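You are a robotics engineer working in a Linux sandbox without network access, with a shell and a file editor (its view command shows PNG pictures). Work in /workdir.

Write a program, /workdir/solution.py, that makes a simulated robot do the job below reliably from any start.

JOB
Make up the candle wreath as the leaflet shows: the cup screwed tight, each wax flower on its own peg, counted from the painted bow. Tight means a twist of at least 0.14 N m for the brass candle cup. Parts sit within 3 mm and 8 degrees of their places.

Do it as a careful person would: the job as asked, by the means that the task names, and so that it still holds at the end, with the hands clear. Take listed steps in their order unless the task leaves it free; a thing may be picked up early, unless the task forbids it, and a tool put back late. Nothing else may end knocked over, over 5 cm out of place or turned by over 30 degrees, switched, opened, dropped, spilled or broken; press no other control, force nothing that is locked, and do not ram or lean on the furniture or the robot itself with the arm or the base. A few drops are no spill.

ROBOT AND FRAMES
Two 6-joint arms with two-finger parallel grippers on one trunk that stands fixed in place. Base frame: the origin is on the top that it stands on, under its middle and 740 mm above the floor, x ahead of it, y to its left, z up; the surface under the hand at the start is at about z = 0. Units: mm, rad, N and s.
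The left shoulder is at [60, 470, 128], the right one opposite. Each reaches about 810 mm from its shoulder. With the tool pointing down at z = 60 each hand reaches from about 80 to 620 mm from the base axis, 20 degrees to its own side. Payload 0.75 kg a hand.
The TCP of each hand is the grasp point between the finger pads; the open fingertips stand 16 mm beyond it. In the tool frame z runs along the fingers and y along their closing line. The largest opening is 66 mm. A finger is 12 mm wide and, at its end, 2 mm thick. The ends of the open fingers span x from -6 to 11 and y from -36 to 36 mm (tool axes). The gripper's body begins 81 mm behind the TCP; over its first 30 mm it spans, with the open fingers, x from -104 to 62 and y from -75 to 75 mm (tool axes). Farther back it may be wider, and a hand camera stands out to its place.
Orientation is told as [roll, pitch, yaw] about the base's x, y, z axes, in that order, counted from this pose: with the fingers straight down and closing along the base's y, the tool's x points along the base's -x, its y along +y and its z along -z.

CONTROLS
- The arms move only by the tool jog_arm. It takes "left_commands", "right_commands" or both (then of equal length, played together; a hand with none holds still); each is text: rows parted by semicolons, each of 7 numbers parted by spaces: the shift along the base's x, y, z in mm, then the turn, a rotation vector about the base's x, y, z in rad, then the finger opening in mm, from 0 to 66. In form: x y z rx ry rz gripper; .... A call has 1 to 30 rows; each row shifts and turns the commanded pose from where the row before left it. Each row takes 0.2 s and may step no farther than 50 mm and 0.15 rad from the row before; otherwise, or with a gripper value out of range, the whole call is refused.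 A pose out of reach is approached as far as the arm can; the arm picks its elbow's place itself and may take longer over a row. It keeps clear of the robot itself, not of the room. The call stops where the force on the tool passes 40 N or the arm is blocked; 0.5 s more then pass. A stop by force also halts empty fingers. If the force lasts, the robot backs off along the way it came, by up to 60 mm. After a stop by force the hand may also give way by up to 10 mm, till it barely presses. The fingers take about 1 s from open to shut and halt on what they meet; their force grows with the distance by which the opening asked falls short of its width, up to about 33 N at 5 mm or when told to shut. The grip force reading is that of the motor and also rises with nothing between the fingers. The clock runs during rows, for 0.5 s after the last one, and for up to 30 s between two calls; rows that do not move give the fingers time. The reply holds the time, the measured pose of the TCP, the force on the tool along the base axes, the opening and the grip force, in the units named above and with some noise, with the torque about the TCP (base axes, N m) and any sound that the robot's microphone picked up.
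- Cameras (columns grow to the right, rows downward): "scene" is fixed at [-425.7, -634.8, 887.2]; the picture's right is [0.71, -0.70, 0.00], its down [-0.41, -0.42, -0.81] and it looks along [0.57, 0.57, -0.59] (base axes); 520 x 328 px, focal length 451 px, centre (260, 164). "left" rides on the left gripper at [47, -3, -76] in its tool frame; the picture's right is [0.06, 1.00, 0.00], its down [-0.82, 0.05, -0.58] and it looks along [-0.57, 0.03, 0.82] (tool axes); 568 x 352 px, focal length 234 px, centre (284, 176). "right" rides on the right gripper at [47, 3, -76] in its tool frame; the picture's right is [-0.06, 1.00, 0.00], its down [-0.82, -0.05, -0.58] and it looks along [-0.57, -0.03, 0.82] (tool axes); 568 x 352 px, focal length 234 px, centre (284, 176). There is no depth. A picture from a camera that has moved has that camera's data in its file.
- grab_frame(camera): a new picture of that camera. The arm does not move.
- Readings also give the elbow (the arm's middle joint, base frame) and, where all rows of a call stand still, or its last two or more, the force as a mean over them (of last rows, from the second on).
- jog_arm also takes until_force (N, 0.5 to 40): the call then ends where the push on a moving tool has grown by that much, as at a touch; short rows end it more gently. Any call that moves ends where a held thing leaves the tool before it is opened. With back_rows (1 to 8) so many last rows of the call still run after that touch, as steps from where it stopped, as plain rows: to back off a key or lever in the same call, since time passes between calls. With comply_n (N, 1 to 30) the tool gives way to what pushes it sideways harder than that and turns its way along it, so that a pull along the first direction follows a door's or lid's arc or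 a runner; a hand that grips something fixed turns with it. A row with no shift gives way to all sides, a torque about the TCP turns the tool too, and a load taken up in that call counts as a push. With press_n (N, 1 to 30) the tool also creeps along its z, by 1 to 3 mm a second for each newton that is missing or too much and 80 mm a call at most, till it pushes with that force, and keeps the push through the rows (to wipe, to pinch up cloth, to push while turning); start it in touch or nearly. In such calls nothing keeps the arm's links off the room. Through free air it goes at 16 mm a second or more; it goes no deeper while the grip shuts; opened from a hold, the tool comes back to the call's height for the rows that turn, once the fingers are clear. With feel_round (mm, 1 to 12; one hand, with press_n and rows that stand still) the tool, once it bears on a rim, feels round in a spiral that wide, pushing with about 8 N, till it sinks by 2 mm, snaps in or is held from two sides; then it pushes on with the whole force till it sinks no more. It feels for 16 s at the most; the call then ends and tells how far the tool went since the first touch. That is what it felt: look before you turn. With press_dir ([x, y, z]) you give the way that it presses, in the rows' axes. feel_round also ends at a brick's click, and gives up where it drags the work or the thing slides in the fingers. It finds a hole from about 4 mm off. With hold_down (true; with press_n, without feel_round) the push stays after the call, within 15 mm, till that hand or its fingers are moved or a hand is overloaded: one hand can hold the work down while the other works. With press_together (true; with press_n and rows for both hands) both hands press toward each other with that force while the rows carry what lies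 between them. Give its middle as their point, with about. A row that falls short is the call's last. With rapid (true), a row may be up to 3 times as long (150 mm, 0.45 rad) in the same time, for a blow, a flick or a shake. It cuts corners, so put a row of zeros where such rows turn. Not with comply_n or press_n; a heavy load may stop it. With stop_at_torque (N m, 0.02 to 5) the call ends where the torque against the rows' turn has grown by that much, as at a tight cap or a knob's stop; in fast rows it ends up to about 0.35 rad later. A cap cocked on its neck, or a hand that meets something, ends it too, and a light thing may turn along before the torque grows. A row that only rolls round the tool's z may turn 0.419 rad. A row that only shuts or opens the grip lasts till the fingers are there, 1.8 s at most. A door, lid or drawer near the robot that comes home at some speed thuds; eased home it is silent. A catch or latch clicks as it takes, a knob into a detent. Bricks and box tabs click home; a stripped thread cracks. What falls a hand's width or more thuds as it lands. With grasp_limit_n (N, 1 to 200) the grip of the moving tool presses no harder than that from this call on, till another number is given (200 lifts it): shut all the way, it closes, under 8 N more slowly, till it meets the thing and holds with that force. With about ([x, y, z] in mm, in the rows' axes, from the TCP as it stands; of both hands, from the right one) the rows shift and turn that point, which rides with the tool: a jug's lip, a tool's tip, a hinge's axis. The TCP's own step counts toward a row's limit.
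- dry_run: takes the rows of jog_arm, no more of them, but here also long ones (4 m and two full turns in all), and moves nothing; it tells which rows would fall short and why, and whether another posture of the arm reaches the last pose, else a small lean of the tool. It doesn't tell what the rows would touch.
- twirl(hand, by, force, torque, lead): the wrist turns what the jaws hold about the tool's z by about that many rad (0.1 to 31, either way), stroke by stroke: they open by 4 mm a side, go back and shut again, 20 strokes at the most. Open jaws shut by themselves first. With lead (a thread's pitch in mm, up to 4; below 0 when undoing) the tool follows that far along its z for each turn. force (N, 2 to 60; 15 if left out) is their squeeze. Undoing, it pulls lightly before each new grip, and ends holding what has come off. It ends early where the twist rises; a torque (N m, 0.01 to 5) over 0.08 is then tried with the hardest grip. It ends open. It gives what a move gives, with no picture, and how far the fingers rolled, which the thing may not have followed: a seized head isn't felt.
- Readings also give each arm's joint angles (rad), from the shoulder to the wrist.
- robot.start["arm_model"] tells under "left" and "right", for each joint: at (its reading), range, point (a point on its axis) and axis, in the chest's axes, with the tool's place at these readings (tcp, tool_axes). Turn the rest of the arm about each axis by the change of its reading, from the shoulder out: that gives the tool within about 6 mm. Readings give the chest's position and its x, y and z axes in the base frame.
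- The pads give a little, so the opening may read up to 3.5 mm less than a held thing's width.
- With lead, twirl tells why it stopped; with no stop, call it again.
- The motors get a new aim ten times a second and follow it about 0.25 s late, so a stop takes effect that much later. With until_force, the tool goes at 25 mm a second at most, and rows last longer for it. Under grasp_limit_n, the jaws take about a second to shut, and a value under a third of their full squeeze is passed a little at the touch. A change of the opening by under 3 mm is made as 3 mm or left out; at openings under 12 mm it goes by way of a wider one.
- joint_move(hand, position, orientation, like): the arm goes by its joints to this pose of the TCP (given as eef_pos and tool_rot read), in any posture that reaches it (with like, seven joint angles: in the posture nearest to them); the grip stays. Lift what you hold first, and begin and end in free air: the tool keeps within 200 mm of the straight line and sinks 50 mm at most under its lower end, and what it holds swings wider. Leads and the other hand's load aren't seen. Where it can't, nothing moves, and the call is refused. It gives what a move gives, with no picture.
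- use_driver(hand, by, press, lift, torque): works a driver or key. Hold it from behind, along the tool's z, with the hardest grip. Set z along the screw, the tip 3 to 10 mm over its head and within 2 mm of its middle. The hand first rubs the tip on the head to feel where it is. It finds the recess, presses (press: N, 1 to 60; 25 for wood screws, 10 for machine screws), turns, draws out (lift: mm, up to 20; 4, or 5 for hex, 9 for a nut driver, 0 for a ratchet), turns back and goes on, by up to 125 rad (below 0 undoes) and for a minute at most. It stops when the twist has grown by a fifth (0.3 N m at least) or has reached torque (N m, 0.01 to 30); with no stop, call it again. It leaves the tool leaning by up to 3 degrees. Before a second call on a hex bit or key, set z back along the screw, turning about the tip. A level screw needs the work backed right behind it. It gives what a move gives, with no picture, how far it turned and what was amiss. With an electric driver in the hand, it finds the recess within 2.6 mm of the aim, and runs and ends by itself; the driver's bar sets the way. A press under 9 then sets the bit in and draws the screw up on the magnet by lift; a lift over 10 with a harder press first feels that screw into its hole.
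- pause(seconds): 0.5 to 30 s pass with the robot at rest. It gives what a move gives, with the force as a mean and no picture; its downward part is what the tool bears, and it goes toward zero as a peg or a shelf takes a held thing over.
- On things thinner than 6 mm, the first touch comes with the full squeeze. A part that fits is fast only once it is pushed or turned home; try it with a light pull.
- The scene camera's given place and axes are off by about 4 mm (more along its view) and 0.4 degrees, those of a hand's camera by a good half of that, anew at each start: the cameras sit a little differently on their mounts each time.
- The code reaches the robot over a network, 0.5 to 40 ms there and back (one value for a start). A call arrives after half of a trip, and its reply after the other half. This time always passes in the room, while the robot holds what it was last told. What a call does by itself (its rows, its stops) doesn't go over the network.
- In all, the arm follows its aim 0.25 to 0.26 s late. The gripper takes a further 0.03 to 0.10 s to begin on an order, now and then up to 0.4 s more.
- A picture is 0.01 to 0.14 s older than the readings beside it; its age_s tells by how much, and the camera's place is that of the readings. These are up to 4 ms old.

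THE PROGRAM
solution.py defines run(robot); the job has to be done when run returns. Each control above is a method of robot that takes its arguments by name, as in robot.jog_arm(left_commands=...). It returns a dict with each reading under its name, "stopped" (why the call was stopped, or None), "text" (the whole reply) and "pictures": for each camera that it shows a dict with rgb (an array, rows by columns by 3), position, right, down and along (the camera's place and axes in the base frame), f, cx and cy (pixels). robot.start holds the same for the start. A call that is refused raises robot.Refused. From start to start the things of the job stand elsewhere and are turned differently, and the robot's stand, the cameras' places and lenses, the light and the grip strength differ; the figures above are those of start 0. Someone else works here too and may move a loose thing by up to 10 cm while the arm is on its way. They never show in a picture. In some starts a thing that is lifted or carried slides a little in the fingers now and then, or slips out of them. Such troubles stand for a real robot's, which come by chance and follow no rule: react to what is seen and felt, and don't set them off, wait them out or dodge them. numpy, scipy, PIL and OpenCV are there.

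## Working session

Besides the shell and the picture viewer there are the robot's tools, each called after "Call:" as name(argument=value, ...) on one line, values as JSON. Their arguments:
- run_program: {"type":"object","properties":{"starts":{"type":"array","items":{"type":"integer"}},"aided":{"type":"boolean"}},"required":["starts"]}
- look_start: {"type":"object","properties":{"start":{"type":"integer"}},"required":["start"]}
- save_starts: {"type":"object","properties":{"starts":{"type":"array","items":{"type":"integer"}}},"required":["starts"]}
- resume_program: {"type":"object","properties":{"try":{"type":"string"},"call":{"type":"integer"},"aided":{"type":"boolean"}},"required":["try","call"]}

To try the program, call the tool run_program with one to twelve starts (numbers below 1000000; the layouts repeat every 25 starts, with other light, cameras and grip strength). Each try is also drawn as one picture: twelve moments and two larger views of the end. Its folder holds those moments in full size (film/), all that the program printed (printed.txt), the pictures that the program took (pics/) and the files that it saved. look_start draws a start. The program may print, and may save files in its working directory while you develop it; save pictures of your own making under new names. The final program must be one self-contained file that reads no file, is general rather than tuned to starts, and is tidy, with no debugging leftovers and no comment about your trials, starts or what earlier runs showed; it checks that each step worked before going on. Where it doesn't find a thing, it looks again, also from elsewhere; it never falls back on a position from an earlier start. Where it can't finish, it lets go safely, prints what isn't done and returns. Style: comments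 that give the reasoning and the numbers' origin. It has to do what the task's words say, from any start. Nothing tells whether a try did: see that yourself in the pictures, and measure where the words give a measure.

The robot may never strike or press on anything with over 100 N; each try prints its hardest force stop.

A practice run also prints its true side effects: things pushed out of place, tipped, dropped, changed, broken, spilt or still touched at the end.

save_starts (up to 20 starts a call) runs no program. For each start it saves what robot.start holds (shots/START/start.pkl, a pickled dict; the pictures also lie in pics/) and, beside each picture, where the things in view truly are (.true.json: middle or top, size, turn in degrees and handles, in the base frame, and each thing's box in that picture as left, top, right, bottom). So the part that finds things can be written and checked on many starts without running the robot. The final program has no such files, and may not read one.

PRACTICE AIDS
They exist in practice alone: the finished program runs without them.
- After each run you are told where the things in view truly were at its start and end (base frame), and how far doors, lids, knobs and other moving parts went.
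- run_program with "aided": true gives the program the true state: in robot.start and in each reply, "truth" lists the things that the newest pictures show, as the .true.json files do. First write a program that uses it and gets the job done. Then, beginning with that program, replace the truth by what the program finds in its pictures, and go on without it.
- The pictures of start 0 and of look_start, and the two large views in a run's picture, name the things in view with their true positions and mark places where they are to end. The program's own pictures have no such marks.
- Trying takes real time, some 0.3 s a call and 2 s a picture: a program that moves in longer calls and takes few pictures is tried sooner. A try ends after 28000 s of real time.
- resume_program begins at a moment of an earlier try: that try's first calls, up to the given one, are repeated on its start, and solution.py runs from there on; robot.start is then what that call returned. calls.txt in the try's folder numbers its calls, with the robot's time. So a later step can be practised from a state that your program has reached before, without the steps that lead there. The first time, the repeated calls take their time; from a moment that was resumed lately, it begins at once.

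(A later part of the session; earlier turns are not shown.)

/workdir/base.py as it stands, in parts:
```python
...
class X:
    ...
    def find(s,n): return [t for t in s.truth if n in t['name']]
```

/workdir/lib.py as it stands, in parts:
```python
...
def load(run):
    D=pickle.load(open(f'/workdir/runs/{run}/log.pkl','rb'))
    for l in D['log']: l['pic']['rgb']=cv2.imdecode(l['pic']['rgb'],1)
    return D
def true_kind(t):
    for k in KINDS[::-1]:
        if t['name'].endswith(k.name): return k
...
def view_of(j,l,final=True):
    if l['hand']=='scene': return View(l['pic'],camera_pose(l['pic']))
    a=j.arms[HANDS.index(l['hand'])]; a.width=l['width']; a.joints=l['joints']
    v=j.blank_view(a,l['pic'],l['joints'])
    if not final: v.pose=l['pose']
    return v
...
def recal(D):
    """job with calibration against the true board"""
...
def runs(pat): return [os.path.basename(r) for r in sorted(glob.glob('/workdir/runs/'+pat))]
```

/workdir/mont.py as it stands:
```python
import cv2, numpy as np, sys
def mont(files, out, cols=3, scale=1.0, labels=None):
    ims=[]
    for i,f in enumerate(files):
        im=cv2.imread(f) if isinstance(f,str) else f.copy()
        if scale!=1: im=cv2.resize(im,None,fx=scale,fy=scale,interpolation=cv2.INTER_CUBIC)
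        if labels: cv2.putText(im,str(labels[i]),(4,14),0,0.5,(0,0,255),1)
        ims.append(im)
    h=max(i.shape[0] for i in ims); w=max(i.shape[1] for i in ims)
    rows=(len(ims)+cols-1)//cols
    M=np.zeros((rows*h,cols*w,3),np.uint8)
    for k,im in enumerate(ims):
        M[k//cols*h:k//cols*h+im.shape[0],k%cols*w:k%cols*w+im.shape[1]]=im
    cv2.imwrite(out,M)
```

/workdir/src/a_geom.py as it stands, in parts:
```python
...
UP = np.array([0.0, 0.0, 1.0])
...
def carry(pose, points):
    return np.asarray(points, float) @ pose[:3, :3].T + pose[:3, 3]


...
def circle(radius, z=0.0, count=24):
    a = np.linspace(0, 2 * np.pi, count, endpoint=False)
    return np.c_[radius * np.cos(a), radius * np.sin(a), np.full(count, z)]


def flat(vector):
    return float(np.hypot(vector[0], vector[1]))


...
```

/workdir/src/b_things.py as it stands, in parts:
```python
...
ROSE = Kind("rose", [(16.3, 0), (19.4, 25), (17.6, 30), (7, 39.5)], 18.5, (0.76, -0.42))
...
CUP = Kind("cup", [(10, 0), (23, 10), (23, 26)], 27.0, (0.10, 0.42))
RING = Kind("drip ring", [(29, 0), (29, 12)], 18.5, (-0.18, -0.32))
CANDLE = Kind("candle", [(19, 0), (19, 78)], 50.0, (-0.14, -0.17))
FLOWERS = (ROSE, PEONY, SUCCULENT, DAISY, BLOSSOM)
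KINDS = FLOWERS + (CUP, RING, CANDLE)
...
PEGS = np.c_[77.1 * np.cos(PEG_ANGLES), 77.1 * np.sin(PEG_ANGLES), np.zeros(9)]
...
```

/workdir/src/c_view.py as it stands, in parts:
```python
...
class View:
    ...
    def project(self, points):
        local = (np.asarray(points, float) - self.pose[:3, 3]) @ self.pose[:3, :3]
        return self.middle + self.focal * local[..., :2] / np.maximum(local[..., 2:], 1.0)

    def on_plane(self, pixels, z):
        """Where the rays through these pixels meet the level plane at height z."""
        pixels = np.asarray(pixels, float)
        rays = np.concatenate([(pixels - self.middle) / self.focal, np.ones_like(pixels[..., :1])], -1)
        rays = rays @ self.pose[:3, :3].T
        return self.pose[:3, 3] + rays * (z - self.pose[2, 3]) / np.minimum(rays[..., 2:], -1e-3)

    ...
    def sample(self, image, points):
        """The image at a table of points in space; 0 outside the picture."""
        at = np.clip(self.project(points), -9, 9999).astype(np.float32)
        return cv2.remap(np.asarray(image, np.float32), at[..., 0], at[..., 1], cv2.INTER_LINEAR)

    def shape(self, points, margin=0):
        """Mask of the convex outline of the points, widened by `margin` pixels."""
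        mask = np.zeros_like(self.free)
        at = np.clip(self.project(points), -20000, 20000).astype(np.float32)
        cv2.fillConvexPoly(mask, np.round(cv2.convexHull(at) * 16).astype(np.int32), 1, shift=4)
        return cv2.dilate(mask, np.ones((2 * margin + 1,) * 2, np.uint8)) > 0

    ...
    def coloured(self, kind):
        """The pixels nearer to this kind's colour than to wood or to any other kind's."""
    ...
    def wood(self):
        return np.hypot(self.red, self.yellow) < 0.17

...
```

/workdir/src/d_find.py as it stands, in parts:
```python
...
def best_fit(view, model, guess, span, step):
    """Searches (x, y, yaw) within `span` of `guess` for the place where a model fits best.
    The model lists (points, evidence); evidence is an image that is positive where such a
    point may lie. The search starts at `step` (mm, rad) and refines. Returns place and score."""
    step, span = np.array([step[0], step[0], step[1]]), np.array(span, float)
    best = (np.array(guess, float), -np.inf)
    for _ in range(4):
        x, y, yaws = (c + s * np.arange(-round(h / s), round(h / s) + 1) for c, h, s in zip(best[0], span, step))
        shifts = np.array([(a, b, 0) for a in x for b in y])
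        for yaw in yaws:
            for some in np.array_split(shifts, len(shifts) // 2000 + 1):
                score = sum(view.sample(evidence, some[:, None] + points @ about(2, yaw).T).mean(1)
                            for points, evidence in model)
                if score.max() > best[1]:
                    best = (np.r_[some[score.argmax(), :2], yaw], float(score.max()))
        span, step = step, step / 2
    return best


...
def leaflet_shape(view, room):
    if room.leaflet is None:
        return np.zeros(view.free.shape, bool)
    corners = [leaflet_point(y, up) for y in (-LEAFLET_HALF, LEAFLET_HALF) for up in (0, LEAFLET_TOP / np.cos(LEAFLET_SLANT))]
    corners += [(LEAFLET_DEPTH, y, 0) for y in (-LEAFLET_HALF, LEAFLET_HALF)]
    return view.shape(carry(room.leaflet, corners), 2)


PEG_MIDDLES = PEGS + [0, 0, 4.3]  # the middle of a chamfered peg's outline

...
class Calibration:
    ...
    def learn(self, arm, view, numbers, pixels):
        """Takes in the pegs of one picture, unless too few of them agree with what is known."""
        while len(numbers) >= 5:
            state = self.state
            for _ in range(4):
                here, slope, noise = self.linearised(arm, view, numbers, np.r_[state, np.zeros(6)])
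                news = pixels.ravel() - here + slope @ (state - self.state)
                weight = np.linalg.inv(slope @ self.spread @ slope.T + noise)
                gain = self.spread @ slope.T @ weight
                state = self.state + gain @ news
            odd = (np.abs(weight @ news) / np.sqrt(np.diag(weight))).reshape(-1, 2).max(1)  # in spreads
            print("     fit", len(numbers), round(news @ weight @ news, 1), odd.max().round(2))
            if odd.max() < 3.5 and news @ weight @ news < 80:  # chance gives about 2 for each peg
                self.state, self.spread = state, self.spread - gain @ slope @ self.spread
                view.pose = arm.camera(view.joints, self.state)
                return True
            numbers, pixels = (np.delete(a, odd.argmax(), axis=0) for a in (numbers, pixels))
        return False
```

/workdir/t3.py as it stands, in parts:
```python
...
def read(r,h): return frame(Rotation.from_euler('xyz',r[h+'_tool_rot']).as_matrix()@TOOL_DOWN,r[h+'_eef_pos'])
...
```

View /workdir/v/a.png

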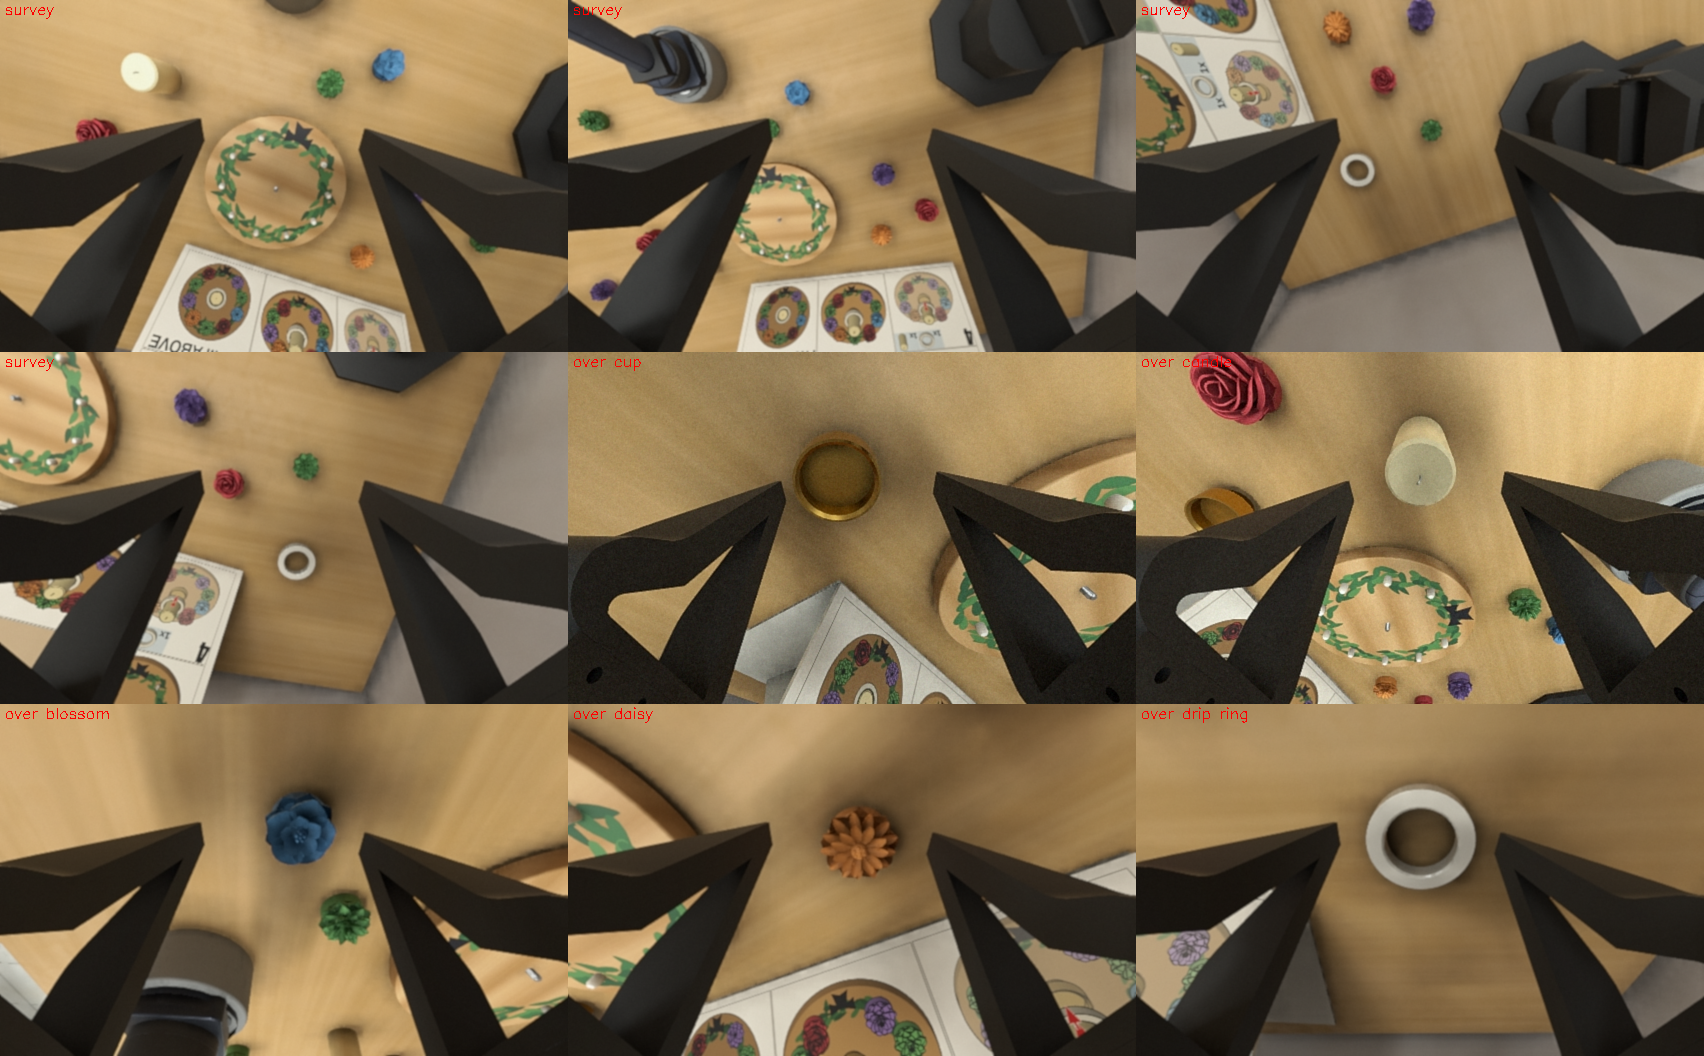

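```bash
cd /workdir && python3 - <<'E'
s=open('src/d_find.py').read()
s=s.replace('''        span, step = step, step / 2
''','''        span, step = step * (span > 0), step / 2
''')
s=s.replace('''            print("     fit", len(numbers), round(news @ weight @ news, 1), odd.max().round(2))
''','')
s=s.replace('''PEG_MIDDLES = PEGS''','''def match_part(view, kind, foot, colour, span=6.0):
    """Slides a part's outline over the mask of its colour. Returns its foot there,
    how well it agrees (1 at best), and how much of it is in view."""
    body = view.shape(kind.outline + foot)
    around = view.shape(kind.outline * [1.35, 1.35, 1] + foot, 1) & ~body
    inside, z = body, foot[2] + 0.6 * kind.height
    if kind in (RING, CANDLE):  # only their tops are reliably pale
        inside, z = view.shape(circle(kind.radius, kind.height) + foot), foot[2] + kind.height
    if kind is RING:
        hole = view.shape(circle(RING_BORE, kind.height) + foot)
        inside, around = inside & ~hole, around | hole & view.shape(circle(RING_BORE) + foot)
    if inside.sum() < 12 or around.sum() < 12:
        return foot, 0.0, 0.0
    inside, around = (view.on_plane(np.argwhere(mask)[::mask.sum() // 700 + 1, ::-1], z) - foot * [1, 1, 0]
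                      for mask in (inside, around))
    evidence = (2 * np.float32(colour) - 1) * view.free
    place, score = best_fit(view, [(inside, evidence), (around, -evidence)], (*foot[:2], 0), (span, span, 0), (span / 2, 1))
    seen = [view.sample(view.free, (points + place)[None]).mean() for points in (inside, around)]
    whole = np.all(np.abs(view.project(kind.outline + foot) - view.middle) < view.middle + 2, axis=1).mean()
    return np.r_[place[:2], foot[2]], score / max(sum(seen), 0.1), min(seen) * whole


def find_parts(view, kind):
    """The parts of this kind that stand on the table in this view, as (foot, agreement, share in view)."""
    colour = view.coloured(kind)
    _, _, stats, middles = cv2.connectedComponentsWithStats(np.uint8(colour) * view.free)
    height = kind.height * (1.0 if kind in (RING, CANDLE) else 0.6)
    found = []
    for area, middle in zip(stats[1:, cv2.CC_STAT_AREA], view.on_plane(middles[1:], height)):
        scale = view.scale(middle)
        if scale > 0.4 and 0.2 < area / (np.pi * (kind.radius * scale) ** 2) < 4:
            foot = match_part(view, kind, middle * [1, 1, 0], colour, 16.0)[0]
            found.append(match_part(view, kind, foot, colour))
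    return found


PEG_MIDDLES = PEGS''')
open('src/d_find.py','w').write(s)
s=open('src/b_things.py').read()
s=s.replace('''FLOWERS = (ROSE''','''RING_BORE = 21.0
FLOWERS = (ROSE''')
open('src/b_things.py','w').write(s)
E
cat > t18.py <<'E'
from lib import *
from multiprocessing import Pool
def one(r):
    cv2.setNumThreads(1)
    D=load(r); j=recal(D); R=[]; M=[]
    for i,l in enumerate(D['log']):
        if l['hand']=='scene': continue
        t0=time.time(); v=view_of(j,l); v.free[leaflet_shape(v,j.room)|v.shape(carry(j.room.board,np.r_[circle(102),circle(85,12)]))]=0
        for k in KINDS:
            T=[np.r_[t['centre'][:2],0] for t in l['truth'] if true_kind(t) is k]
            F=find_parts(v,k)
            for f,a,s in F:
                e=min([f-t for t in T],key=flat,default=np.ones(3)*999)
                R.append((r,i,l['tag'],k.name,f,e,a,s,v.scale(f),v.sample(v.wood(),(circle(k.radius*1.5)+f)[None]).mean()))
            for t in T:
                px=v.project(k.outline+t)
                vis=v.sample(v.free,(k.outline+t)[None]).mean()
                b=max([(a,s) for f,a,s in F if flat(f-t)<15],default=(0,0))
                M.append((r,i,l['tag'],k.name,vis,v.scale(t),*b))
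    return R,M,time.time()-t0
if __name__=='__main__':
    O=Pool(2).map(one,runs('01[12]_*'))
    pickle.dump(O,open('v/find.pkl','wb')); print([round(o[2],2) for o in O])
E
time python3 t18.py; cat > t19.py <<'E'
from lib import *
O=pickle.load(open('v/find.pkl','rb')); R=sum([o[0] for o in O],[]); M=sum([o[1] for o in O],[])
for k in KINDS:
    G=[r for r in R if r[3]==k.name and r[7]>.6 and r[8]>.5]
    ok=[r for r in G if flat(r[5])<15]; bad=sorted([r for r in G if flat(r[5])>=15],key=lambda r:-r[6])
    m=[x for x in M if x[3]==k.name and x[4]>.95 and x[5]>.5]
    ov=[r for r in ok if r[2]=='over '+k.name and r[8]>1.1]
    print(k.name,len(ok),'agree pct',np.percentile([x[6] for x in m],[0,2,5,20,50]),'err',np.percentile([flat(r[5]) for r in ok if r[6]>.5],[50,90,100]),'over',np.percentile([flat(r[5]) for r in ov],[50,90,100]))
    for r in bad[:5]:
        if r[6]>.4: print('    false',r[0],r[1],r[4][:2].round(),round(flat(r[5])),np.round(r[6:],2))
    for x in sorted(m,key=lambda x:x[6])[:4]:
        if x[6]<.55: print('    weak',x[0],x[1],np.round(x[4:],2))
E
python3 t19.py
```

```text
[0.09, 0.09, 0.1, 0.08, 0.08, 0.1, 0.11, 0.11, 0.13, 0.08, 0.12, 0.11, 0.12, 0.09]
rose 167 agree pct [0.69 0.74 0.76 0.85 0.91] err [ 2.22  4.89 10.25] over [1.53 4.83 5.58]
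peony 163 agree pct [0.63 0.72 0.76 0.85 0.9 ] err [ 2.24  5.04 14.42] over [1.65 3.81 6.24]
succulent 284 agree pct [0.   0.63 0.72 0.84 0.9 ] err [ 2.12  4.79 12.8 ] over [2.01 4.74 5.73]
    false 012_start105 23 [156. 281.] 20 [0.77 1.   0.59 0.79]
    weak 012_start105 23 [1.   0.57 0.   0.  ]
daisy 76 agree pct [0.8  0.82 0.84 0.89 0.91] err [2.44 4.47 6.83] over [1.81 3.06 3.23]
    false 011_start0 21 [ 472. -552.] 1102 [0.45 1.   0.51 0.78]
    false 012_start111 17 [ 433. -557.] 831 [0.44 1.   0.51 0.92]
    false 012_start108 26 [216. 143.] 160 [0.44 0.63 1.64 0.63]
    false 011_start2 11 [341. 171.] 285 [0.44 0.64 0.62 0.84]
    false 012_start105 17 [ 434. -557.] 918 [0.43 1.   0.5  0.92]
blossom 90 agree pct [0.   0.26 0.76 0.84 0.88] err [2.23 4.77 9.09] over [1.69 4.62 5.05]
    false 012_start101 1 [ 50. 151.] 22 [0.51 0.87 0.59 0.54]
    false 012_start107 1 [ 85. 121.] 23 [0.45 1.   0.62 0.47]
    weak 012_start101 1 [1.   0.61 0.   0.  ]
    weak 012_start107 1 [1.   0.65 0.   0.  ]
cup 86 agree pct [0.   0.   0.   0.75 0.82] err [ 2.74  6.8  12.3 ] over [2.65 4.96 6.52]
    weak 011_start2 4 [1.   0.71 0.   0.  ]
    weak 012_start103 6 [1.   0.73 0.   0.  ]
    weak 012_start106 16 [1.   0.58 0.   0.  ]
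    weak 012_start109 6 [1.   0.71 0.   0.  ]
drip ring 65 agree pct [0.87 0.87 0.88 0.9  0.93] err [2.12 5.21 7.99] over [2.25 5.47 7.51]
    false 011_start2 11 [195. -24.] 646 [0.74 1.   1.18 0.57]
    false 012_start112 30 [722. 416.] 440 [0.74 0.62 0.69 0.54]
    false 011_start0 23 [ 433. -127.] 457 [0.74 0.88 0.96 0.71]
    false 011_start0 17 [ 415. -134.] 469 [0.74 1.   0.99 0.85]
    false 012_start105 19 [ 788. -358.] 855 [0.7  0.66 0.72 0.54]
candle 37 agree pct [0.   0.   0.   0.87 0.92] err [ 4.98 10.94 14.74] over [ 5.42  7.11 13.07]
    false 012_start101 5 [328. 244.] 405 [0.98 1.   0.6  0.83]
    false 012_start103 12 [465. 255.] 537 [0.98 0.64 0.68 0.69]
    false 012_start109 5 [347. 263.] 532 [0.97 1.   0.63 1.  ]
    false 011_start0 12 [388. 223.] 418 [0.97 0.64 0.66 0.78]
    false 012_start107 4 [377. 199.] 172 [0.96 1.   0.61 0.75]
    weak 011_start0 19 [1.   0.57 0.   0.  ]
    weak 012_start104 17 [1.   0.63 0.   0.  ]
    weak 012_start105 3 [1.  0.6 0.  0. ]
    weak 012_start105 10 [1.   0.58 0.   0.  ]
real	0m34.182s
user	0m59.932s
sys	0m0.481s
```

```bash
cd /workdir && cat > t20.py <<'E'
from lib import *
O=pickle.load(open('v/find.pkl','rb')); R=sum([o[0] for o in O],[]); M=sum([o[1] for o in O],[])
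C={}
def crop(r,i,k,f,txt):
    if r not in C: D=load(r); C[r]=D,recal(D)
    D,j=C[r]; l=D['log'][i]; v=view_of(j,l)
    if f is None: f=[np.r_[t['centre'][:2],0] for t in l['truth'] if true_kind(t) is k][0]
    c=v.project(f+UP*k.height/2); h=max(30,int(v.scale(f)*55))
    im=cv2.cvtColor(l['pic']['rgb'],cv2.COLOR_RGB2BGR); m=cv2.cvtColor(np.uint8(v.coloured(k))*255,cv2.COLOR_GRAY2BGR)
    o=[cv2.resize(cv2.getRectSubPix(a,(2*h,2*h),tuple(map(float,c))),(120,120),interpolation=cv2.INTER_CUBIC) for a in (im,m)]
    o=np.hstack(o); cv2.putText(o,txt,(2,10),0,.35,(0,0,255),1); return o
I=[]
for k in (CUP,CANDLE):
    m=[x for x in M if x[3]==k.name and x[4]>.95 and x[5]>.5 and x[6]<.6]; print(k.name,len(m))
    I+=[crop(x[0],x[1],k,None,'weak '+x[0][-4:]+' %d'%x[1]) for x in m[:14]]
for k in (RING,CANDLE):
    bad=sorted([r for r in R if r[3]==k.name and r[7]>.6 and r[8]>.5 and flat(r[5])>15 and r[6]>.6],key=lambda r:-r[6]); print(k.name,len(bad))
    I+=[crop(x[0],x[1],k,x[4],k.name+x[0][-4:]+' %d %d'%(x[1],flat(x[5]))) for x in bad[::max(1,len(bad)//14)][:14]]
mont(I,'v/a.png',7)
E
python3 t20.py
```

```text
cup 10
candle 5
drip ring 10
candle 141
```

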